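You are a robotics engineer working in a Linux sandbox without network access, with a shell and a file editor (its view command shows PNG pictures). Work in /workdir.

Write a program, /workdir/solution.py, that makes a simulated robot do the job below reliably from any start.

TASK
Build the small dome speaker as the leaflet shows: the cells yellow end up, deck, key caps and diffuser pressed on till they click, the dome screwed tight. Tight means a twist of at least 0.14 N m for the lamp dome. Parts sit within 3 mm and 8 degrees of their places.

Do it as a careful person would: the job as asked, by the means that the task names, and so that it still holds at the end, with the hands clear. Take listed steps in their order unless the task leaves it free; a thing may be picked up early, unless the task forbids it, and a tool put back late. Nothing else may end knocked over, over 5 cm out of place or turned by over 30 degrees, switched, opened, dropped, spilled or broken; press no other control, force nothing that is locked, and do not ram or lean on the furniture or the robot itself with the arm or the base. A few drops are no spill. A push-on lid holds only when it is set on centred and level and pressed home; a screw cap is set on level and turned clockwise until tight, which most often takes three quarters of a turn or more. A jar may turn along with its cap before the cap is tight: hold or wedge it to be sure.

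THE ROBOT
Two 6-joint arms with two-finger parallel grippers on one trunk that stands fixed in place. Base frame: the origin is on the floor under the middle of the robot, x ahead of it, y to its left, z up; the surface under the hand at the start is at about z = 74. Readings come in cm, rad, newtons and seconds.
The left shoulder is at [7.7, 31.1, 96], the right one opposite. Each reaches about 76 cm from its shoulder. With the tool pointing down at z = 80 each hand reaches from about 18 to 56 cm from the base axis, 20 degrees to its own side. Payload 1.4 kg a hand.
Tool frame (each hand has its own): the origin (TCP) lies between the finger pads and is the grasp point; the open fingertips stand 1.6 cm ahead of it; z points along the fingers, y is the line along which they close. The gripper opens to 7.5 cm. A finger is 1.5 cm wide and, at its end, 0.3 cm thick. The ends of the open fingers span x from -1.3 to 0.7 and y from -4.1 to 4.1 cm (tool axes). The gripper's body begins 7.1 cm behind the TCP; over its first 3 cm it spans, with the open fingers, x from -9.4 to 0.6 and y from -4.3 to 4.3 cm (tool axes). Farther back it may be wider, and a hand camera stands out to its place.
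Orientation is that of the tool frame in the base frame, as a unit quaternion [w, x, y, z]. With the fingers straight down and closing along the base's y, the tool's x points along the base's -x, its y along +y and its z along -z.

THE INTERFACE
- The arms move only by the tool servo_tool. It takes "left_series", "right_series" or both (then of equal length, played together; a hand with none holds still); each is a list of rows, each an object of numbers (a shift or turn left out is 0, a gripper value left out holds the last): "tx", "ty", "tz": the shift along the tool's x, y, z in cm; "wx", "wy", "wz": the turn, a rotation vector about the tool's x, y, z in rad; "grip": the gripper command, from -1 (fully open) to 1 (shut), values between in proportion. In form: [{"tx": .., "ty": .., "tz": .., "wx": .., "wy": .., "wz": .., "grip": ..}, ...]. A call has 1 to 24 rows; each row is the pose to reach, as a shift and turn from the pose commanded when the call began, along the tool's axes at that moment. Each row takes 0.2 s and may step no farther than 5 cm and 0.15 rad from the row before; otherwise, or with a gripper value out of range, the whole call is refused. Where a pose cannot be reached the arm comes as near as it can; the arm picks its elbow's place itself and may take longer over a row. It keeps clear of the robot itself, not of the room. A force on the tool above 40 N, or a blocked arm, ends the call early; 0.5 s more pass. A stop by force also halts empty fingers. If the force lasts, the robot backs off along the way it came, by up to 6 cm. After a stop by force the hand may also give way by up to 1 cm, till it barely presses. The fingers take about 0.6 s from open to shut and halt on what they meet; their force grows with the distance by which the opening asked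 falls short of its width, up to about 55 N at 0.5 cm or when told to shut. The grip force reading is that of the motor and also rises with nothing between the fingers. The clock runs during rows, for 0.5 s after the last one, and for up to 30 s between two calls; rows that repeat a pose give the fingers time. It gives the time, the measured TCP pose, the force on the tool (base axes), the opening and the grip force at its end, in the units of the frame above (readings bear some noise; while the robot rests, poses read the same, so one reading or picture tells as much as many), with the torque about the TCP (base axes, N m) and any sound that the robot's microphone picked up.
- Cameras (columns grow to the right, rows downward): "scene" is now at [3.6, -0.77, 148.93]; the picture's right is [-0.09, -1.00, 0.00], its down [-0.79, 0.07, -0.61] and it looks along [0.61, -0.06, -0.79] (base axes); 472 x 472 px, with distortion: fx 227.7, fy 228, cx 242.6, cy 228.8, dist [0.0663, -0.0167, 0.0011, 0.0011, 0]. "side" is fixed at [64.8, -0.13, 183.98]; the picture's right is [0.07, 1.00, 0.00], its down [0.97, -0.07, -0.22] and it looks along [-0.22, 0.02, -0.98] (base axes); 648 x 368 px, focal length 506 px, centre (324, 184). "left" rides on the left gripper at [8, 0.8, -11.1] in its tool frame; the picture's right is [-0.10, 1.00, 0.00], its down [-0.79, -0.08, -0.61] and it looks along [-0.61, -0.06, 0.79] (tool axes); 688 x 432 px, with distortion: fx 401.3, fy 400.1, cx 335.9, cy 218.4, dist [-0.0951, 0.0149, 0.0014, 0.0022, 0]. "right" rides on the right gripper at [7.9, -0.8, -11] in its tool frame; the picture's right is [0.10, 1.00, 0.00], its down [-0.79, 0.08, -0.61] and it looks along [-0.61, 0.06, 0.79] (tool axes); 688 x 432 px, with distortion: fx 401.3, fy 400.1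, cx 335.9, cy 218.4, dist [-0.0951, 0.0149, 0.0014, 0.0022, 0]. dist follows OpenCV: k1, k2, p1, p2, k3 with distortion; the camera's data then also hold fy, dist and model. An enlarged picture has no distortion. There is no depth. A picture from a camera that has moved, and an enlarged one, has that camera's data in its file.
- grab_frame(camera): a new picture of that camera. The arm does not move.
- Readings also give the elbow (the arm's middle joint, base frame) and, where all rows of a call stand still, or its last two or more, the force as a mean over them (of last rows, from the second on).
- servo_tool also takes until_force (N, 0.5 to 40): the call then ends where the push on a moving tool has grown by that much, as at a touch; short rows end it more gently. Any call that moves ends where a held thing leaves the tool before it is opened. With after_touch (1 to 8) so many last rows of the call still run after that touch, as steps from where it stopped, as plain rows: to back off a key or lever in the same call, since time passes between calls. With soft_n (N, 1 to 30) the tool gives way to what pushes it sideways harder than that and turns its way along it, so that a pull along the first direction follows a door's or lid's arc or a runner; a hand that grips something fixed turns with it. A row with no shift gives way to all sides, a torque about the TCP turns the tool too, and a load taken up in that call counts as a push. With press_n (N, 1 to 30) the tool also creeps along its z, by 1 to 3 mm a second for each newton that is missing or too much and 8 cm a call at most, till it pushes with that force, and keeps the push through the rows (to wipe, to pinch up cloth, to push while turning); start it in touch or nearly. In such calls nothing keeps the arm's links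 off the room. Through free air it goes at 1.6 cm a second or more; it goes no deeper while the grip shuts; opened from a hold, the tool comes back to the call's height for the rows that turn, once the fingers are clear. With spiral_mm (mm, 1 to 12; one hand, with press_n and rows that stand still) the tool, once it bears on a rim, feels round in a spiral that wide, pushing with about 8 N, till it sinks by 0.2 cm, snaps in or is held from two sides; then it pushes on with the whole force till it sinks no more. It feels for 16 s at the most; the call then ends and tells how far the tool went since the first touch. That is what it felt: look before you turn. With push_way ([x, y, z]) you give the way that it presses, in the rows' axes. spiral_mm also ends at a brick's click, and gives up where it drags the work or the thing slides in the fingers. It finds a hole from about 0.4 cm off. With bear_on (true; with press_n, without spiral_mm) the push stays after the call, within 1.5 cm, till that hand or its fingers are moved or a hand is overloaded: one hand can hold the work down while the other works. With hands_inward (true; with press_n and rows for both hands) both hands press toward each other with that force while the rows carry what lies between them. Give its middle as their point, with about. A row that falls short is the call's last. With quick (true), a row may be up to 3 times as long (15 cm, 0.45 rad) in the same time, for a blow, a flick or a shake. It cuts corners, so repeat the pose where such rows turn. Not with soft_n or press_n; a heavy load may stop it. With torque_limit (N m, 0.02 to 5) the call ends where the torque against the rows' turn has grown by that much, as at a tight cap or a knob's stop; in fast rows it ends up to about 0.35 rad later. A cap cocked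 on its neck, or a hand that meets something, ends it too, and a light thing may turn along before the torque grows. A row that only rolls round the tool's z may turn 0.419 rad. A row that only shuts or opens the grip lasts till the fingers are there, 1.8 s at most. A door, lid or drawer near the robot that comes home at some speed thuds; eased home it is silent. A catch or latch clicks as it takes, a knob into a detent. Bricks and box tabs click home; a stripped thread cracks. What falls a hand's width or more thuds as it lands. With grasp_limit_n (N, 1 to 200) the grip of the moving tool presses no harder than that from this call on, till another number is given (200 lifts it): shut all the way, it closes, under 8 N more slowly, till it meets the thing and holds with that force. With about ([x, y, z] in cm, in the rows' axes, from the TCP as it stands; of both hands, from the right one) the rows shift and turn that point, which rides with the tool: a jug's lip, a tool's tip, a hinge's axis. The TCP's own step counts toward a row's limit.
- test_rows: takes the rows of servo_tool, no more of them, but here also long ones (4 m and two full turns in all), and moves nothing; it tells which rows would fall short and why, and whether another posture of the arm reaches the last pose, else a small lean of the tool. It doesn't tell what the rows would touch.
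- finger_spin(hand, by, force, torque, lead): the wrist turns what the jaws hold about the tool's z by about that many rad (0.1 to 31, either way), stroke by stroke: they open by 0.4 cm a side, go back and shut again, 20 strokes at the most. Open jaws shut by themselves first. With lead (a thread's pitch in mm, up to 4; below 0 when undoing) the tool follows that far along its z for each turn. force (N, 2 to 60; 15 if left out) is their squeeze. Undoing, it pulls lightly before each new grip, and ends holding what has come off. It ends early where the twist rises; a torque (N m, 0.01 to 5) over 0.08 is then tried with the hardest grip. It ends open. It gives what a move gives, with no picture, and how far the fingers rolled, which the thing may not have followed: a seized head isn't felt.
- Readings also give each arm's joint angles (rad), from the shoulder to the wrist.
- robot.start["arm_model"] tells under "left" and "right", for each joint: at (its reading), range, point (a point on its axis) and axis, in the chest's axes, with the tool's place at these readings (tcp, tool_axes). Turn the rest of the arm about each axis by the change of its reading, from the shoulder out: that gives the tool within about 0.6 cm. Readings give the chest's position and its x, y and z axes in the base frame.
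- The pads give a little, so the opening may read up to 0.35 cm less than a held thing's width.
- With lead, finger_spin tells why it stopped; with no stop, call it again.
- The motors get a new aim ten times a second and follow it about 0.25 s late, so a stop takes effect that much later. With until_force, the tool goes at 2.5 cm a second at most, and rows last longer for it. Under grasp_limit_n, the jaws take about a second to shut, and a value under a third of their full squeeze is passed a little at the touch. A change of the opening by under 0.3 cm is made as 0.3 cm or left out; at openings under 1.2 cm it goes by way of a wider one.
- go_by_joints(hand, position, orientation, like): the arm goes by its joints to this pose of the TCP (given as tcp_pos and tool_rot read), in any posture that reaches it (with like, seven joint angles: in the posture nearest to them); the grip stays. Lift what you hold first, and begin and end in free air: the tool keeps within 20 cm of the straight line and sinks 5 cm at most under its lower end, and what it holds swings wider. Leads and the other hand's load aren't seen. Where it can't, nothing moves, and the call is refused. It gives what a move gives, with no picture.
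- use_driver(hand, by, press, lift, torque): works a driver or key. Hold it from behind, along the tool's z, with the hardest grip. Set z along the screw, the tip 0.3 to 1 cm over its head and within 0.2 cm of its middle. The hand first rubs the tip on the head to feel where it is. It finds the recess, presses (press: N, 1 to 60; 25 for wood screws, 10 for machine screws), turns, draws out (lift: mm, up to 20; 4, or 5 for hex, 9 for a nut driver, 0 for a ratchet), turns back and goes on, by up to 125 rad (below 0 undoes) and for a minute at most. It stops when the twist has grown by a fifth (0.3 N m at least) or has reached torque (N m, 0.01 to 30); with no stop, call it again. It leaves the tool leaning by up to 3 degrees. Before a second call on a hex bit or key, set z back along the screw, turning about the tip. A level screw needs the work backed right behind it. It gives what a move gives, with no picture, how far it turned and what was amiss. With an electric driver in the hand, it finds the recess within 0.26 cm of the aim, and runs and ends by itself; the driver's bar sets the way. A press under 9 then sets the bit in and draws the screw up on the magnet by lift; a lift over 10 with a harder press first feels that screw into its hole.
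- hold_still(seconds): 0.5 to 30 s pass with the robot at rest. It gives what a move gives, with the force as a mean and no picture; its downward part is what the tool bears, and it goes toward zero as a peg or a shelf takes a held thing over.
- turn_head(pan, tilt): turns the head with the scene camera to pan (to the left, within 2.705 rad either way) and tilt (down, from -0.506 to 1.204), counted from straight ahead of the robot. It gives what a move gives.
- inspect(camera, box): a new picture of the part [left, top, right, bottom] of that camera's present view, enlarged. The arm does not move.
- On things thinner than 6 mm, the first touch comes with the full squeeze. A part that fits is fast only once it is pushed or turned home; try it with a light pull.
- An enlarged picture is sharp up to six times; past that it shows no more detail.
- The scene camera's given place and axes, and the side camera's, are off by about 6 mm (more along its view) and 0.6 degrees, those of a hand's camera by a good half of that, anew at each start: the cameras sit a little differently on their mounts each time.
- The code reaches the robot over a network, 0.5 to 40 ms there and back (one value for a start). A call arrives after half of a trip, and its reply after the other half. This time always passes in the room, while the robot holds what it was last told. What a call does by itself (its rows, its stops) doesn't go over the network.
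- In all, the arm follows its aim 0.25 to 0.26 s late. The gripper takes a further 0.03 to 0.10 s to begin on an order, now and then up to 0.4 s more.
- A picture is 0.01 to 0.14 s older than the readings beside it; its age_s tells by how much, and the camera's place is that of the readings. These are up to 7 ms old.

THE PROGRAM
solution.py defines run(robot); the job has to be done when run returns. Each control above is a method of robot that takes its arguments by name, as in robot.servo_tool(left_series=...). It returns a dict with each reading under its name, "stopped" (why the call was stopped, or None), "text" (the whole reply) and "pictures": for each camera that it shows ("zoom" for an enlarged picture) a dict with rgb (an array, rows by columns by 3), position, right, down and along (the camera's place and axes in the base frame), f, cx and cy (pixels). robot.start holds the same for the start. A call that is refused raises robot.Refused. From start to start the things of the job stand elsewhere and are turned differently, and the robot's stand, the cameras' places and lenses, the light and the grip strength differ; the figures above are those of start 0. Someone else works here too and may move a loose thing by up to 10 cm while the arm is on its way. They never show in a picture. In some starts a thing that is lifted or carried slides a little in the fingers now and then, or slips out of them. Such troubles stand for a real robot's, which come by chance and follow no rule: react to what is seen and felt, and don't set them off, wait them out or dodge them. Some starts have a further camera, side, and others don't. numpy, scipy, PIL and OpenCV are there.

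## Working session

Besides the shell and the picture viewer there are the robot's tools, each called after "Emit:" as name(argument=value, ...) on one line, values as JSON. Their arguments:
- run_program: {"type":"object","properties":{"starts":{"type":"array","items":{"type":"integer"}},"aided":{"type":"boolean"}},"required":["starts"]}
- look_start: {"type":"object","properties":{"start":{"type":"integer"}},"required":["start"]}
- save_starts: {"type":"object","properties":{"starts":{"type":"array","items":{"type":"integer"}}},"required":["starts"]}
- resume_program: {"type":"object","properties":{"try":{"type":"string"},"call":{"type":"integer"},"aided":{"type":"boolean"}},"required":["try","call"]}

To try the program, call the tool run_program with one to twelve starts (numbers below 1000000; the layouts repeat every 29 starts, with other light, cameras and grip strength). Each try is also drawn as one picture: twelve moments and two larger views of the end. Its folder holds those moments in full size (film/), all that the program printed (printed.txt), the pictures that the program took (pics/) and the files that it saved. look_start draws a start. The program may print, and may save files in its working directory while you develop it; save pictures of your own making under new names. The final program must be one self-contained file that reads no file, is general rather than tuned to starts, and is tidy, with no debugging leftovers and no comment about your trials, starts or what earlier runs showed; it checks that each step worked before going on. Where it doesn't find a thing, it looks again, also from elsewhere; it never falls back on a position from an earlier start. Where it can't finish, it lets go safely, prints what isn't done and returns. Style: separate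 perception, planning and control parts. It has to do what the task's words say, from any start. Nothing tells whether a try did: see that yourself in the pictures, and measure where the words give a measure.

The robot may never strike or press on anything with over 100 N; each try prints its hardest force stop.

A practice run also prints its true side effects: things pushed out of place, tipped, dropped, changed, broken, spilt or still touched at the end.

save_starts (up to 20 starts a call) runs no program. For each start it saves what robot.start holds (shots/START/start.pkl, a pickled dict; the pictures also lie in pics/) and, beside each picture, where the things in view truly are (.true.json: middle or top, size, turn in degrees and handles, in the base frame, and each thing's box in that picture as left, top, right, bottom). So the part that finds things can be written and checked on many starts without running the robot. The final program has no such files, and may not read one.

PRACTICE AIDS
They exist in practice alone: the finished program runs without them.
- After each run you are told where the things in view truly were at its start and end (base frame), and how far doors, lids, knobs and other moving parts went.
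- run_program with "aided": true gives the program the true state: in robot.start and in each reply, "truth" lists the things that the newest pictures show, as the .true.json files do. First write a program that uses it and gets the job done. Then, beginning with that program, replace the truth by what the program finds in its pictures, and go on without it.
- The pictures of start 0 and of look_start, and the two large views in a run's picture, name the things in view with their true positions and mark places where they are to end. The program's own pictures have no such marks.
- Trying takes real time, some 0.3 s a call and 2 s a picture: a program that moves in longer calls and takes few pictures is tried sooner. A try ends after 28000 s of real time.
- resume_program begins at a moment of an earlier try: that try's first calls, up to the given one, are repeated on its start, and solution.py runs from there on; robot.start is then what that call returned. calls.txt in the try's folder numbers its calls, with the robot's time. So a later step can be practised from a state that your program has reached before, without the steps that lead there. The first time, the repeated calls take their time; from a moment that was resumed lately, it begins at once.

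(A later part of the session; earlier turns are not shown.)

```bash
cd /workdir; ls; wc -l src/*; cat mk.sh; cat src/00_head.py src/05_kin.py src/10_shape.py
```

```text
__pycache__
dev
mk.sh
pics
runs
shots
solution.py
src
start0
   115 src/00_head.py
    52 src/05_kin.py
   211 src/10_shape.py
    90 src/15_parts.py
    69 src/16_specs.py
   184 src/20_view.py
   189 src/22_fit.py
   419 src/25_world.py
   310 src/30_plan.py
   179 src/40_control.py
   363 src/50_build.py
  2181 total
#!/bin/bash
cd /workdir; cat src/*.py "$@" > solution.py; python3 -m py_compile solution.py && wc -l solution.py
"""Builds the small dome speaker of the leaflet with two arms.

The file has five parts: geometry helpers, the shapes of the parts, perception,
motion planning and arm control, and the assembly itself.
Lengths are in cm, angles in rad, poses are 4 x 4 matrices.
"""
from copy import copy
from dataclasses import dataclass, replace
from functools import lru_cache
from itertools import product

import cv2
import numpy as np
from scipy.spatial import ConvexHull
from scipy.spatial.distance import cdist
from scipy.spatial.transform import Rotation

DEG, QUARTER = np.pi / 180, np.pi / 2


# ======================================================================
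# Geometry helpers
# ======================================================================

def rot(vector):
    return cv2.Rodrigues(np.array(vector, float))[0]


def rotvec(matrix):
    skew = 0.5 * np.array([matrix[2, 1] - matrix[1, 2], matrix[0, 2] - matrix[2, 0], matrix[1, 0] - matrix[0, 1]])
    sine, cosine = np.sqrt(skew @ skew), 0.5 * (matrix[0, 0] + matrix[1, 1] + matrix[2, 2] - 1)
    if cosine < -0.9:
        return Rotation.from_matrix(matrix).as_rotvec()
    return skew * np.arctan2(sine, cosine) / max(sine, 1e-12)


def pose(position=(0, 0, 0), rotation=None):
    out = np.eye(4)
    out[:3, 3] = position
    if rotation is not None:
        out[:3, :3] = rotation
    return out


def upright(x, y, z, yaw=0.0):
    return pose((x, y, z), rot((0, 0, yaw)))


def inverse(frame):
    return pose(-frame[:3, :3].T @ frame[:3, 3], frame[:3, :3].T)


def apply(frame, points):
    return np.asarray(points, float) @ frame[:3, :3].T + frame[:3, 3]


def shifted(frame, shift):
    """The frame moved along the axes of its parent."""
    return pose(frame[:3, 3] + shift, frame[:3, :3])


def nudged(frame, step):
    """The frame shifted (step[:3]) and turned (step[3:]) along its own axes."""
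    return frame @ pose(step[:3], rot(step[3:]))


def turned_about(frame, point, angle):
    """The frame turned counterclockwise about the vertical through a point."""
    return upright(*point, angle) @ shifted(frame, -point)


def difference(frame, other):
    """The step that nudges frame into other."""
    between = inverse(frame) @ other
    return np.r_[between[:3, 3], rotvec(between[:3, :3])]


def unit(vectors):
    vectors = np.asarray(vectors, float)
    return vectors / (np.linalg.norm(vectors, axis=-1, keepdims=True) + 1e-12)


def wrap(angle):
    return (angle + np.pi) % (2 * np.pi) - np.pi


def yaw_of(frame):
    return float(np.arctan2(frame[1, 0] - frame[0, 1], frame[0, 0] + frame[1, 1]))


def heading_of(frame):
    """The direction square to a frame's y axis, seen from above; leaning about that axis does not change it."""
    return float(np.arctan2(-frame[0, 1], frame[1, 1]))


def lean_of(frame):
    return float(np.arccos(np.clip(frame[2, 2], -1, 1)))


def turn_between(a, b):
    """The shortest rotation that takes direction a to direction b."""
    a, b = unit(a), unit(b)
    axis = np.cross(a, b)
    return rot(unit(axis) * np.arctan2(np.linalg.norm(axis), a @ b))


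def variances(*sigmas):
    return np.diag(np.square(sigmas, dtype=float))


def spread_about(frame, pivot, sigmas):
    """Covariance along a frame's own axes of shifts along, and turns about a pivot in, its parent's axes."""
    back = frame[:3, :3].T
    carry = np.block([[back, back @ np.cross(np.eye(3), frame[:3, 3] - pivot).T], [np.zeros((3, 3)), back]])
    return carry @ variances(*sigmas) @ carry.T


def hand_rotation(heading, tilt):
    """Fingers down with their jaws level, leaning forward by tilt toward heading; the camera is behind them."""
    return rot((0, 0, heading)) @ np.diag([-1.0, 1.0, -1.0]) @ rot((0, -tilt, 0))


class Kinematics:
    """The six joints of one arm, from the model that the robot gives."""

    JOINTS = [0, 1, 3, 4, 5, 6]

    def __init__(self, start, side):
        model = start["arm_model"][side]
        chest = pose(start["chest position"], np.transpose(start["chest axes"]))
        self.zero = np.array(model["at"], float)[self.JOINTS]
        self.limits = np.array(model["range"], float)[self.JOINTS]
        self.points = apply(chest, model["point"])[self.JOINTS]
        self.axes = unit(np.array(model["axis"]) @ chest[:3, :3].T)[self.JOINTS]
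        tool = chest @ pose(model["tcp"], np.transpose(model["tool_axes"]))
        self.tool = pose(tool[:3, 3], Rotation.from_matrix(tool[:3, :3]).as_matrix())
        self.base = self.points[0, :2]

    def forward(self, joints):
        """The tool's pose, its Jacobian (base axes) and the places of the joints."""
        turn, shift, axes, points = np.eye(3), np.zeros(3), np.empty((6, 3)), np.empty((6, 3))
        for i, angle in enumerate(joints - self.zero):
            axes[i], points[i] = turn @ self.axes[i], turn @ self.points[i] + shift
            turn = turn @ rot(self.axes[i] * angle)
            shift = points[i] - turn @ self.points[i]
        tool = pose(shift, turn) @ self.tool
        return tool, np.vstack([np.cross(axes, tool[:3, 3] - points).T, axes.T]), points

    def bearing(self, position):
        return float(np.arctan2(position[1] - self.base[1], position[0] - self.base[0]))

    def solve(self, target, joints=None):
        """Joint angles for a tool pose, elbow up, or None. They may lie outside the limits."""
        if joints is None:
            swing = self.axes[0, 2] * (self.bearing(target[:3, 3]) - self.bearing(self.tool[:3, 3]))
            joints = np.array([self.zero[0] + swing, 0.6, 1.2, 1.1, 1.57, 0.0])
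            joints[5] = difference(self.forward(joints)[0], target)[5] * (self.axes[5] @ self.tool[:3, 2])
        scale = np.array([1, 1, 1, 20, 20, 20.0])
        for _ in range(25):
            tool, jacobian, _ = self.forward(joints)
            miss = scale * np.r_[target[:3, 3] - tool[:3, 3], rotvec(target[:3, :3] @ tool[:3, :3].T)]
            if miss @ miss < 1e-6:
                return np.r_[joints[:5], wrap(joints[5])]
            jacobian = jacobian * scale[:, None]
            step = np.linalg.solve(jacobian.T @ jacobian + 0.3 * np.eye(6), jacobian.T @ miss)
            joints = joints + step * min(1.0, 0.5 / np.abs(step).max())
        return None


# ======================================================================
# Shapes
# ======================================================================

# Rough looks of the materials (RGB); "any" is a surface of unknown look.
COLOURS = {
    "any": (128, 128, 128), "dark": (42, 43, 47), "black": (25, 26, 26), "slate": (56, 58, 64),
    "white": (150, 148, 142), "steel": (110, 107, 95), "zinc": (75, 72, 61),
    "green": (22, 88, 47), "blue": (38, 58, 100), "yellow": (155, 120, 28),
    "orange": (120, 67, 25), "red": (125, 30, 25), "purple": (68, 54, 98),
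    "cyan": (28, 105, 120), "lime": (40, 130, 60), "pink": (125, 45, 100),
    "finger": (45, 43, 42), "ground": (145, 135, 118),
}
COLOUR_ID = {name: index for index, name in enumerate(COLOURS)}
UNKNOWN, GROUND = COLOUR_ID["any"], COLOUR_ID["ground"]


class Shape:
    """A rigid thing made of turned profiles and convex blocks, in its own frame."""

    def __init__(self):
        self.cones = []    # cx, cy, r0, z0, r1, z1, colour, drilled, weight
        self.rings = []    # cx, cy, r, z, outward r, outward z, weight
        self.blocks = []   # (planes, colour)
        self.lines = []    # (start, end, outward direction, weight)
        self.holes = []    # cx, cy, r
        self.crowns = []   # z and r of a half ball on the axis, whose outline the cones do not give
        self.radius = self.height = 0.0

    def turned(self, profile, at=(0, 0), drilled=False, weight=1.0):
        """Adds a body of revolution.

        The profile lists (r, z, colour up to the next point[, weight of the edge]) and
        runs outward along the bottom, up the outside and inward along the top.
        """
        points = np.array([p[:2] for p in profile], float)
        self.radius = max(self.radius, np.hypot(*at) + points[:, 0].max())
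        self.height = max(self.height, points[:, 1].max())
        steps = np.diff(points, axis=0)
        normals = unit(np.c_[steps[:, 1], -steps[:, 0]])
        for i in range(len(steps)):
            self.cones.append((*at, *points[i], *points[i + 1], COLOUR_ID[profile[i][2]], drilled, weight))
        for i, (r, z) in enumerate(points):
            outward = unit(normals[max(i - 1, 0)] + normals[min(i, len(steps) - 1)])
            ring_weight = weight * (profile[i][3] if len(profile[i]) > 3 else 1.0)
            if r > 0 and ring_weight > 0:
                self.rings.append((*at, r, z, *outward, ring_weight))
        return self

    def hole(self, at, radius, bottom, top, colour):
        self.holes.append((*at, radius))
        return self.turned([(radius, top, colour), (radius, bottom, colour, 0.5)], at)

    def crown(self, z, radius, colour):
        self.crowns.append((z, radius))
        arc = np.linspace(0, np.pi / 2, 9)
        return self.turned([(radius * np.cos(a), z + radius * np.sin(a), colour) for a in arc], weight=0.0)

    def block(self, corners, colour, edges=(), weight=1.0):
        corners = np.asarray(corners, float)
        self.radius = max(self.radius, np.hypot(*corners[:, :2].T).max())
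        self.height = max(self.height, corners[:, 2].max())
        planes = np.unique(np.round(ConvexHull(corners).equations, 5), axis=0)
        self.blocks.append((planes, COLOUR_ID[colour]))
        for i, j in edges:
            middle = (corners[i] + corners[j]) / 2
            touching = np.abs(planes[:, :3] @ middle + planes[:, 3]) < 1e-3
            if touching.any():
                self.lines.append((corners[i], corners[j], unit(planes[touching, :3].sum(0)), weight))
        return self

    def box(self, at, half, bottom, top, colour, weight=1.0):
        corners = [(at[0] + sx * half[0], at[1] + sy * half[1], z)
                   for z in (top, bottom) for sx, sy in ((1, 1), (-1, 1), (-1, -1), (1, -1))]
        edges = [(i, (i + 1) % 4) for i in range(4)]
        if top - bottom > 0.3:
            edges += [(i, i + 4) for i in range(4)] + [(i + 4, (i + 1) % 4 + 4) for i in range(4)]
        return self.block(corners, colour, edges, weight)

    def add(self, other, shift):
        x, y, z = shift
        self.cones += [(cx + x, cy + y, r0, z0 + z, r1, z1 + z, *rest) for cx, cy, r0, z0, r1, z1, *rest in other.cones]
        self.rings += [(cx + x, cy + y, r, level + z, *rest) for cx, cy, r, level, *rest in other.rings]
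        self.blocks += [(planes - np.outer(planes[:, :3] @ shift, (0, 0, 0, 1)), colour)
                        for planes, colour in other.blocks]
        self.lines += [(start + shift, end + shift, *rest) for start, end, *rest in other.lines]
        self.holes += [(cx + x, cy + y, r) for cx, cy, r in other.holes]
        self.crowns += [(level + z, r) for level, r in other.crowns]
        self.radius, self.height = max(self.radius, np.hypot(x, y) + other.radius), max(self.height, z + other.height)

    def core(self):
        """The turned bodies on the axis alone, which look the same at every heading."""
        core = Shape()
        core.cones, core.rings = ([row for row in rows if row[0] == row[1] == 0] for rows in (self.cones, self.rings))
        core.radius, core.height = self.radius, max(max(cone[3], cone[5]) for cone in core.cones)
        core.crowns = self.crowns
        return core

    def details(self):
        """The same bodies with only those edges that show the heading."""
        details = copy(self)
        details.rings = [ring for ring in self.rings if ring[0] or ring[1]]
        details.cones = [cone if cone[0] or cone[1] else (*cone[:-1], 0.0) for cone in self.cones]
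        return details

    def main_colour(self):
        _, _, r0, z0, r1, z1, colours, _, _ = np.array(self.cones, float).T
        return int(np.bincount(colours.astype(int), (r0 + r1) * np.hypot(r1 - r0, z1 - z0))[1:].argmax()) + 1

    def corners(self):
        """Points on the rims of a cylinder around the shape."""
        angles = np.arange(12) * np.pi / 6
        return np.array([(self.radius * np.cos(a), self.radius * np.sin(a), z)
                         for a in angles for z in (0, self.height)])

    def resting(self, spot, heading, lean):
        """The pose in which the shape leans toward heading and touches a floor, with its middle over a spot on it."""
        height = self.height / 2 * abs(np.cos(lean)) + self.radius * np.sin(lean)
        return upright(*spot, heading) @ pose((0, 0, height), rot((0, lean, 0))) @ pose((0, 0, -self.height / 2))

    def at_rest(self, frame, floor):
        """The pose near frame in which the shape stands, lies or stands on its head on a floor."""
        quarters = round(lean_of(frame) / QUARTER)
        heading = np.arctan2(frame[1, 2], frame[0, 2]) if quarters == 1 else heading_of(frame)
        return self.resting((*apply(frame, (0, 0, self.height / 2))[:2], floor), heading, quarters * QUARTER)

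    def cast(self, eye, rays):
        """For rays eye + t * ray: the t of the first hit (inf for none) and the colour there."""
        best = np.full(len(rays), np.inf)
        colour = np.full(len(rays), GROUND)
        if self.cones:
            hits, colours = self._cast_cones(eye, rays)
            first = hits.argmin(1)
            best = hits[np.arange(len(rays)), first]
            colour = np.where(np.isfinite(best), colours[first], GROUND)
        for planes, block_colour in self.blocks:
            slope = rays @ planes[:, :3].T
            slope = np.where(np.abs(slope) < 1e-9, 1e-9, slope)
            t = -(planes[:, :3] @ eye + planes[:, 3]) / slope
            enter = np.where(slope < 0, t, -np.inf).max(1)
            leave = np.where(slope > 0, t, np.inf).min(1)
            hit = (enter < leave) & (enter > 0) & (enter < best)
            best = np.where(hit, enter, best)
            colour = np.where(hit, block_colour, colour)
        return best, colour

    def _cast_cones(self, eye, rays):
        cx, cy, r0, z0, r1, z1, colours, drilled, _ = np.array(self.cones, float).T
        dx, dy, dz = (rays[:, i:i + 1] for i in range(3))
        ox, oy, flat = eye[0] - cx, eye[1] - cy, np.abs(z1 - z0) < 1e-6
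        slope = (r1 - r0) / np.where(flat, 1.0, z1 - z0)
        radius = r0 + slope * (eye[2] - z0)
        a = dx * dx + dy * dy - (slope * dz) ** 2
        b = ox * dx + oy * dy - radius * slope * dz
        c = ox * ox + oy * oy - radius * radius
        hits = np.full(a.shape, np.inf)
        with np.errstate(invalid="ignore", divide="ignore"):
            root = np.sqrt(b * b - a * c)
            for sign in (-1, 1):
                t = np.where(flat, (z0 - eye[2]) / dz, (-b + sign * root) / a)
                z, r = eye[2] + t * dz, np.hypot(ox + t * dx, oy + t * dy)
                inside = np.where(flat, (r - r0) * (r - r1) <= 0, (z - z0) * (z - z1) <= 0) & (t > 0)
                for hx, hy, hr in self.holes:
                    inside &= (drilled == 0) | (np.hypot(eye[0] + t * dx - hx, eye[1] + t * dy - hy) > hr)
                hits = np.where(inside & (t < hits), t, hits)
        return hits, colours.astype(int)

    def edges(self, eye, spacing):
        """Samples of all edges and outlines seen from eye, hidden ones included.

        Returns points, directions along the edge, outward directions, weights and edge numbers.
        """
        runs = []
        for cx, cy, r, z, out_r, out_z, weight in self.rings:
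            count = int(np.clip(2 * np.pi * r / spacing, 10, 160))
            angle = np.arange(count) * 2 * np.pi / count
            c, s, one = np.cos(angle), np.sin(angle), np.ones(count)
            runs.append((np.c_[cx + r * c, cy + r * s, z * one], np.c_[-s, c, 0 * one],
                         np.c_[out_r * c, out_r * s, out_z * one], weight * one))
        for start, end, outward, weight in self.lines + self._outlines(eye):
            length = np.linalg.norm(end - start) / spacing
            count = int(np.clip(length, 1, 60))
            share = (np.arange(count)[:, None] + 0.5) / count
            runs.append((start + share * (end - start), np.tile(unit(end - start), (count, 1)),
                         np.tile(outward, (count, 1)), np.full(count, weight * min(1.0, length))))
        numbers = np.concatenate([np.full(len(run[0]), i) for i, run in enumerate(runs)])
        return (*(np.concatenate(column) for column in zip(*runs)), numbers)

    def _outlines(self, eye):
        lines = []
        for cx, cy, r0, z0, r1, z1, _, _, weight in self.cones:
            if z1 - z0 < 0.12 or weight == 0:
                continue
            out_r, out_z = unit((z1 - z0, r0 - r1))
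            cosine = (r0 - out_z * (eye[2] - z0) / out_r) / (np.hypot(eye[0] - cx, eye[1] - cy) + 1e-9)
            if abs(cosine) >= 1:
                continue
            for sign in (-1, 1):
                angle = np.arctan2(eye[1] - cy, eye[0] - cx) + sign * np.arccos(cosine)
                c, s = np.cos(angle), np.sin(angle)
                lines.append((np.array([cx + r0 * c, cy + r0 * s, z0]), np.array([cx + r1 * c, cy + r1 * s, z1]),
                              np.array([out_r * c, out_r * s, out_z]), weight))
        for z, r in self.crowns:
            middle, angles = np.array([0, 0, z]), np.linspace(0, 2 * np.pi, 49)
            sine = r / np.linalg.norm(eye - middle)
            circle = np.c_[np.sqrt(max(1 - sine ** 2, 0)) * np.c_[np.cos(angles), np.sin(angles)], np.full(49, sine)]
            rim = circle @ turn_between((0, 0, 1), eye - middle).T
            lines += [(middle + r * a, middle + r * b, unit(a + b), 1.0) for a, b in zip(rim, rim[1:]) if a[2] > 0]
        return lines
```

```bash
cd /workdir; cat src/15_parts.py src/16_specs.py src/20_view.py
```

```text
TABLE, TRAY_FLOOR, TRAY_RIM = 74.0, 0.4, 1.4
POST_X, POST_TOP, SHOULDER = 3.2, 10.5, 5.48
CUP_X, CUP_Y, CUP_TOP, FOOT_FLOOR, FOOT_LEDGE = 1.35, -2.0, 3.22, 1.82, 1.0
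STEM_X, STEM_Y, DECK_FLOOR, DECK_SEAT = 1.9, -3.29, 1.0, 9.52


def foot_shape():
    shape = Shape().turned([(0, 0.4, "dark"), (4.68, 0.4, "dark", 0.6), (4.68, FOOT_LEDGE, "dark"),
                            (4.33, FOOT_LEDGE, "dark", 0.5), (4.33, 1.6, "dark"),
                            (4.13, FOOT_FLOOR, "dark"), (0, FOOT_FLOOR, "dark")])
    for side in (-1, 1):
        shape.turned([(0.58, FOOT_FLOOR, "dark"), (0.58, SHOULDER, "dark"), (0.29, SHOULDER, "steel"),
                      (0.29, 10.38, "any"), (0.16, POST_TOP, "any"), (0, POST_TOP, "any")], (side * POST_X, 0))
        shape.turned([(1.285, FOOT_FLOOR, "white"), (1.285, CUP_TOP, "white"), (1.03, CUP_TOP, "white"),
                      (0.91, 3.1, "any"), (0.91, FOOT_FLOOR, "dark")], (side * CUP_X, CUP_Y))
    return shape


def cell_shape():
    return Shape().turned([(0, 0, "blue"), (0.875, 0, "blue"), (0.875, 2.7, "yellow"), (0.89, 3.35, "yellow"),
                           (0.35, 3.35, "any"), (0.35, 3.45, "any"), (0, 3.45, "any")])


def board_shape():
    shape = Shape().turned([(0, 0, "green"), (4, 0, "green", 0.5), (4, 0.16, "green"), (0, 0.16, "green")],
                           drilled=True)
    for side in (-1, 1):
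        shape.hole((side * POST_X, 0), 0.35, 0, 0.16, "green")
    shape.box((0, 0), (0.92, 0.93), 0.16, 1.5, "steel", 0.5)
    for at, half in (((-0.2, -2.56), (0.59, 0.45)), ((-2.24, -1.56), (0.35, 0.25)),
                     ((1.86, -1.56), (0.25, 0.45)), ((0, 2.3), (0.5, 0.3))):
        shape.box(at, half, 0.16, 0.28, "black")
    return shape


def spacer_shape():
    return Shape().turned([(0.34, 0, "orange"), (0.645, 0, "orange"), (0.645, 1.6, "orange"),
                           (0.42, 1.6, "orange"), (0.34, 1.52, "orange"), (0.34, 0, "orange", 0)])


def driver_shape():
    shape = Shape().turned([(0, 0, "zinc"), (4, 0, "zinc", 0.5), (4, 0.3, "zinc"), (2.5, 0.3, "any"),
                            (1.6, 1.06, "black", 0), (1.69, 1.06, "black"), (1.69, 1.94, "black"),
                            (1.6, 2.0, "black", 0), (0, 2.0, "black")], drilled=True)
    for side in (-1, 1):
        shape.hole((side * POST_X, 0), 0.34, 0, 0.3, "zinc")
    # The strokes of its label, "4 ohm", show its heading better than the holes do.
    for left, right, low, high in ((-0.8, -0.68, -0.27, 0.26), (-1.03, -0.8, -0.18, -0.07), (0.03, 0.16, -0.26, 0.28),
                                   *[(x, x + 0.12, -0.26, 0.13) for x in (0.275, 0.47, 0.69, 0.91)]):
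        shape.box(((left + right) / 2, (low + high) / 2), ((right - left) / 2, (high - low) / 2), 2.0, 2.02, "white")
    return shape.turned([(0.21, 2.0, "white", 0), (0.21, 2.02, "white"), (0.09, 2.02, "white", 0.5)], (-0.22, -0.06))


def grille_shape():
    return Shape().turned([(4.4, 0, "slate"), (4.7, 0, "slate"), (4.7, 9, "slate"), (4.4, 9, "slate"),
                           (4.4, 0, "slate", 0)])


def deck_shape():
    top = DECK_FLOOR
    shape = Shape().turned([(0, 0, "dark"), (4.3, 0, "dark", 0.3), (4.3, 0.4, "dark", 0), (4.7, 0.4, "dark"),
                            (4.7, top, "dark"), (2.45, top, "dark"), (2.45, 2.0, "dark"), (2.35, 2.1, "dark"),
                            (2.1, 2.1, "dark"), (2.1, top, "dark"), (0.29, top, "dark"), (0.29, 1.8, "dark"),
                            (0.22, 1.87, "dark"), (0, 1.87, "dark")], drilled=True)
    for side, colour in ((-1, "red"), (1, "yellow")):
        shape.hole((side * POST_X, 0), 0.34, 0, top, "dark")
        shape.turned([(0.2, top, colour), (0.2, 1.5, colour), (0.14, 1.56, colour), (0, 1.56, colour)],
                     (side * STEM_X, STEM_Y))
    for i, colour in enumerate(("red", "orange", "yellow", "lime", "cyan", "blue", "purple", "pink")):
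        at = 1.65 * np.array([np.cos(i * np.pi / 4), np.sin(i * np.pi / 4)])
        shape.box(at, (0.22, 0.22), top, top + 0.06, colour)
    return shape


def cap_shape(colour):
    return Shape().turned([(0, 0.6, colour), (0.24, 0.6, colour, 0), (0.24, 0, colour), (0.595, 0, colour),
                           (0.595, 1.0, colour), (0.5, 1.1, colour), (0, 1.1, colour)])


def diffuser_shape():
    return Shape().turned([(0, 0, "white"), (1.1, 0, "white"), (1.1, 2.72, "white", 0.2), (0.56, 3.77, "white"),
                           (0, 3.77, "white")])


def dome_shape():
    wall = [(0, 0, "purple"), (2.83, 0, "purple"), (2.83, 1.2, "purple", 0.3), (2.82, 1.2, "purple", 0),
            (2.82, 3.62, "purple", 0)]
    return Shape().turned(wall).crown(3.62, 2.82, "purple")


# A finger in the tool's frame, from its tip up: z, x of its slanted edge, and how far its inner
# and outer faces lie beyond the opening. Its straight edge is at x = FINGER_BACK.
FINGER = np.array([(1.55, -0.5, -0.04, 0.26), (-1.1, -2.92, 0.04, 0.72), (-3.5, -5.12, 0.2, 1.72),
                   (-5.0, -7.2, 0.3, 2.7), (-6.9, -9.4, 0.3, 2.9)])
FINGERTIP, FINGER_BACK, FULL_GAP = np.array([0, 0, 1.55]), 0.6, 7.5


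def fingers_shape(gap):
    shape = Shape()
    for side in (-1, 1):
        for level in range(len(FINGER) - 1):
            corners = [(x, side * (gap / 2 + y), z) for z, front, inner, outer in FINGER[level:level + 2]
                       for x, y in ((FINGER_BACK, inner), (FINGER_BACK, outer), (front, outer), (front, inner))]
            edges = [(i, i + 4) for i in range(4)] * (level < 2) + [(i, (i + 1) % 4) for i in range(4)] * (level < 1)
            shape.block(corners, "finger", edges)
    return shape


@dataclass
class Design:
    """What is known of a part beforehand, in its own frame."""

    name: str
    shape: Shape
    solids: list            # x, y, inner radius, outer radius, bottom, top
    width: float            # between the jaws
    grip_height: float      # of the fingertips
    seat: tuple = (0, 0, 0)  # in the foot's frame
    entry: float = 0.0      # how far over its seat it meets what guides it
    keyed: bool = False     # its heading matters
    clicks: bool = False
    proud: float = 0.0      # how far over its seat it rests before it is pressed or screwed home
    topples: int = 0        # by how many quarter turns a fall may leave it from standing


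def designs():
    """The parts in the leaflet's order."""
    board_top = SHOULDER + 0.16
    deck_top = DECK_SEAT + DECK_FLOOR
    foot = [(0, 0, 0, 4.7, 0, FOOT_FLOOR)]
    for side in (-1, 1):
        foot += [(side * POST_X, 0, 0, 0.58, 0, SHOULDER), (side * POST_X, 0, 0, 0.29, 0, POST_TOP),
                 (side * CUP_X, CUP_Y, 0, 1.29, 0, CUP_TOP)]
    deck = [(0, 0, 0, 4.7, 0, DECK_FLOOR), (0, 0, 2.1, 2.45, 0, 2.1), (0, 0, 0, 0.29, 0, 1.87)]
    deck += [(side * STEM_X, STEM_Y, 0, 0.2, 0, 1.56) for side in (-1, 1)]
    return [
        Design("foot", foot_shape(), foot, 0.58, 8.0, keyed=True),
        *[Design("cell", cell_shape(), [(0, 0, 0, 0.88, 0, 3.45)], 1.75, 2.0,
                 (side * CUP_X, CUP_Y, FOOT_FLOOR), CUP_TOP - FOOT_FLOOR, topples=2) for side in (-1, 1)],
        Design("board", board_shape(), [(0, 0, 0, 4, 0, 0.2), (0, 0, 0, 0.95, 0, 1.5)], 2.0, 0.5,
               (0, 0, SHOULDER), POST_TOP - SHOULDER, keyed=True),
        *[Design("spacer", spacer_shape(), [(0, 0, 0, 0.645, 0, 1.6)], 1.29, 0.45,
                 (side * POST_X, 0, board_top), POST_TOP - board_top, topples=1) for side in (-1, 1)],
        Design("driver", driver_shape(), [(0, 0, 0, 4, 0, 0.3), (0, 0, 0, 1.69, 0, 1.95)], 3.38, 1.05,
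               (0, 0, board_top + 1.6), POST_TOP - board_top - 1.6, keyed=True),
        Design("grille", grille_shape(), [(0, 0, 4.4, 4.7, 0, 9)], 0.42, 7.3,
               (0, 0, FOOT_LEDGE), FOOT_FLOOR - FOOT_LEDGE),
        Design("deck", deck_shape(), deck, 4.9, 1.25, (0, 0, DECK_SEAT), POST_TOP - DECK_SEAT,
               keyed=True, clicks=True, proud=0.1),
        *[Design(colour + " key cap", cap_shape(colour), [(0, 0, 0, 0.6, 0, 1.1)], 1.19, 0.3,
                 (side * STEM_X, STEM_Y, deck_top), 0.65, clicks=True, proud=0.1, topples=2)
          for side, colour in ((-1, "red"), (1, "yellow"))],
        Design("diffuser", diffuser_shape(), [(0, 0, 0, 1.1, 0, 3.8)], 2.2, 1.4, (0, 0, deck_top - 0.08), 1.0,
               clicks=True, proud=0.2, topples=1),
        Design("dome", dome_shape(), [(0, 0, 0, 2.83, 0, 5.2), (0, 0, 0, 2.3, 0, 6.4)], 5.64, 2.1,
               (0, 0, deck_top), 1.1, proud=0.6, topples=1),
    ]


# ======================================================================
# Perception
# ======================================================================

OPPONENTS = np.array([[1 / 3, 1 / 3, 1 / 3], [1.3, -1.3, 0], [0.5, 0.5, -1]], np.float32)


def tone(rgb):
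    """Log brightness and two colour contrasts, which shadows hardly change."""
    return np.log(np.asarray(rgb, np.float32) + 10) @ OPPONENTS.T


TONES = tone(list(COLOURS.values()))


class View:
    """One picture with its lens; frame is the camera's pose in the base frame as it is read."""

    def __init__(self, picture):
        self.rgb = picture["rgb"]
        self.height, self.width = self.rgb.shape[:2]
        self.focal = np.array([picture["f"], picture.get("fy", picture["f"])], float)
        self.centre = np.array([picture["cx"], picture["cy"]], float) - 0.5
        self.dist = np.array(picture.get("dist", np.zeros(5)), float)
        axes = np.c_[picture["right"], picture["down"], picture["along"]]
        self.frame = pose(picture["position"], rot(rotvec(axes)))
        self._blurred = {}

    def project(self, points):
        """Pixels of points given in the camera's frame."""
        points = np.asarray(points, float)
        depth = np.maximum(points[..., 2], 0.1)
        x, y = np.clip(points[..., 0] / depth, -2, 2), np.clip(points[..., 1] / depth, -2, 2)
        k1, k2, p1, p2, k3 = self.dist
        r2 = np.minimum(x * x + y * y, 2.5)
        gain = 1 + r2 * (k1 + r2 * (k2 + r2 * k3))
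        bent = np.stack([x * gain + 2 * p1 * x * y + p2 * (r2 + 2 * x * x),
                         y * gain + p1 * (r2 + 2 * y * y) + 2 * p2 * x * y], -1)
        return bent * self.focal + self.centre

    def rays(self, pixels):
        """Directions in the camera's frame, scaled to unit depth."""
        pixels = np.asarray(pixels, float)
        rays = np.ones(pixels.shape[:-1] + (3,))
        rays[..., :2] = (pixels - self.centre) / self.focal
        for _ in range(6 if self.dist.any() else 0):
            rays[..., :2] += (pixels - self.project(rays)) / self.focal
        return rays

    def contains(self, pixels, margin=3):
        return ((pixels >= margin) & (pixels <= np.array([self.width, self.height]) - 1 - margin)).all(-1)

    def blurred(self, blur):
        if blur not in self._blurred:
            self._blurred[blur] = cv2.GaussianBlur(self.rgb.astype(np.float32), (0, 0), blur)
        return self._blurred[blur]

    def grain(self, blur):
        """The edge strength below which a peak may be mere noise."""
        if ("grain", blur) not in self._blurred:
            steps = np.linalg.norm(np.diff(tone(self.blurred(blur)[::4]), axis=1), axis=-1)
            self._blurred["grain", blur] = 0.03 + 3.5 * np.hypot(blur, 1.0) * float(np.median(steps))
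        return self._blurred["grain", blur]

    def sample(self, pixels, blur):
        return self._read(self.blurred(blur), pixels)

    def tones(self, pixels, blur):
        if ("tones", blur) not in self._blurred:
            self._blurred["tones", blur] = tone(self.blurred(blur))
        return self._read(self._blurred["tones", blur], pixels)

    @staticmethod
    def _read(image, pixels):
        flat = pixels.reshape(len(pixels), -1, 2).astype(np.float32)
        values = cv2.remap(image, flat, None, cv2.INTER_LINEAR, borderMode=cv2.BORDER_REPLICATE)
        return values.reshape(pixels.shape[:-1] + (3,))


def cast_scene(bodies, rays):
    """First hits of camera rays among (shape, pose in the camera's frame) pairs."""
    best, colour = np.full(len(rays), np.inf), np.full(len(rays), GROUND)
    for shape, frame in bodies:
        t, found = shape.cast(inverse(frame)[:3, 3], rays @ frame[:3, :3])
        colour = np.where(t < best, found, colour)
        best = np.minimum(t, best)
    return best, colour


class Outline:
    """The edges of a shape that a view should show, with the contrast expected across each."""

    def __init__(self, view, shape, frame, others=(), spacing=7.0):
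        self.view = view
        pixel = max(frame[2, 3], 5.0) / view.focal[0]
        points, along, outward, weights, numbers = shape.edges(inverse(frame)[:3, 3], spacing * pixel)
        bodies = [(shape, frame), *others]
        placed = apply(frame, points)
        keep = (placed[:, 2] > 2) & view.contains(view.project(placed))
        keep[keep] = cast_scene(bodies, apply(frame, points + 0.012 * outward)[keep])[0] > 0.998
        self.points, self.along = points[keep], along[keep]
        self.weights, self.numbers = weights[keep], numbers[keep]
        self.count = len(self.points)
        if not self.count:
            return
        pixels, normals = self.place(frame)
        sides = [cast_scene(bodies, view.rays(pixels + s * 1.5 * normals)) for s in (-1, 1)]
        (depth_a, colour_a), (depth_b, colour_b) = sides
        contrast = TONES[colour_b] - TONES[colour_a]
        size = np.linalg.norm(contrast, axis=1)
        known = (colour_a != UNKNOWN) & (colour_b != UNKNOWN) & (size > 0.4)
        self.contrast = unit(contrast) * known[:, None]
        step = np.abs(np.minimum(depth_a, 1e3) - np.minimum(depth_b, 1e3)) > 0.25 + 6 * pixel
        self.weights = self.weights * np.where(known, 1.0, np.where(step | (colour_a != colour_b), 0.6, 0.3))

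    def place(self, frame):
        """Pixels of the samples and the edge normals there."""
        pixels = self.view.project(apply(frame, self.points))
        tangents = unit(self.view.project(apply(frame, self.points + 0.01 * self.along)) - pixels)
        return pixels, np.c_[tangents[:, 1], -tangents[:, 0]]

    def response(self, gradients):
        """How well tone gradients (samples x ... x 3) match the expected contrasts."""
        contrast = self.contrast.reshape((self.count,) + (1,) * (gradients.ndim - 2) + (3,))
        size = np.linalg.norm(gradients, axis=-1)
        signed = np.maximum((gradients * contrast).sum(-1), 0.25 * size)
        return np.where(contrast.any(-1), signed, size)

    def profiles(self, frame, reach, blur):
        """Edge strength along each normal, averaged over a short stretch of the edge."""
        pixels, normals = self.place(frame)
        stride = max(1.0, 0.7 * blur)
        count = int(np.ceil(reach / stride)) + 2
        offsets = np.arange(-count, count + 1) * stride
        tangents = np.c_[-normals[:, 1], normals[:, 0]]
        grid = (pixels[:, None, None] + offsets[None, :, None, None] * normals[:, None, None]
                + np.array([-2.0, 0.0, 2.0])[None, None, :, None] * tangents[:, None, None])
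        values = self.view.sample(grid, blur).mean(2)
        # The logarithm draws an edge toward its dark side, so the finest search does without it.
        values = tone(values) if reach > 6 else values / (values.mean(1, keepdims=True) + 10) @ OPPONENTS.T
        gradients = (values[:, 2:] - values[:, :-2]) * np.hypot(blur, 1.0) / stride
        return offsets[1:-1], self.response(gradients) * self.view.contains(grid[:, 1:-1, 1], 1)

    def peaks(self, frame, reach, blur, keep):
        """For each sample the offsets of the strongest edges along its normal and a trust in each."""
        offsets, strength = self.profiles(frame, reach, blur)
        left, middle, right = strength[:, :-2], strength[:, 1:-1], strength[:, 2:]
        heights = middle * ((middle >= left) & (middle > right))
        best = np.argsort(-heights, 1)[:, :keep]
        a, b, c, height = (np.take_along_axis(x, best, 1) for x in (left, middle, right, heights))
        fraction = np.clip(0.5 * (a - c) / np.minimum(a - 2 * b + c, -1e-6), -0.5, 0.5)
        floor = self.view.grain(blur)
        trust = height ** 2 / (height ** 2 + floor ** 2) * (0.5 + 0.5 * height / (height + 0.2))
        return offsets[1:-1][best] + fraction * (offsets[1] - offsets[0]), trust

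    def slopes(self, frame):
        """Motion of each sample along its normal per step of the shape along its own axes."""
        pixels, normals = self.place(frame)
        moved = [self.view.project(apply(nudged(frame, 1e-4 * step), self.points)) for step in np.eye(6)]
        return np.stack([((m - pixels) * normals).sum(1) for m in moved], 1) / 1e-4


def descend(outline, frame, prior, reach, blur, steps, widths):
    """Pulls each trial step onto the nearby edges; returns the best step, its score and its information.

    prior is (step to the expected pose, information about it), both along the shape's axes.
    """
    offsets, trust = outline.peaks(frame, reach, blur, 5 if reach > 6 else 2)
    slopes, (expected, certainty) = outline.slopes(frame), prior
    for width in widths:
        miss = offsets[None] - (steps @ slopes.T)[..., None]
        merit = trust[None] * np.exp(-0.5 * (miss / width) ** 2)
        best = merit.argmax(2)[..., None]
        weights = np.take_along_axis(merit, best, 2)[..., 0] * outline.weights
        miss = np.take_along_axis(miss, best, 2)[..., 0]
        information = (slopes.T[None] * weights[:, None]) @ slopes / max(width, 1.0) ** 2
        pull = (weights * miss) @ slopes / max(width, 1.0) ** 2 + (expected - steps) @ certainty
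        steps = steps + np.linalg.solve(information + certainty, pull[..., None])[..., 0]
    stray = steps - expected
    scores = weights.sum(1) - 0.5 * ((stray @ certainty) * stray).sum(1)
    winner = scores.argmax()
    return steps[winner], scores[winner], information[winner]
```

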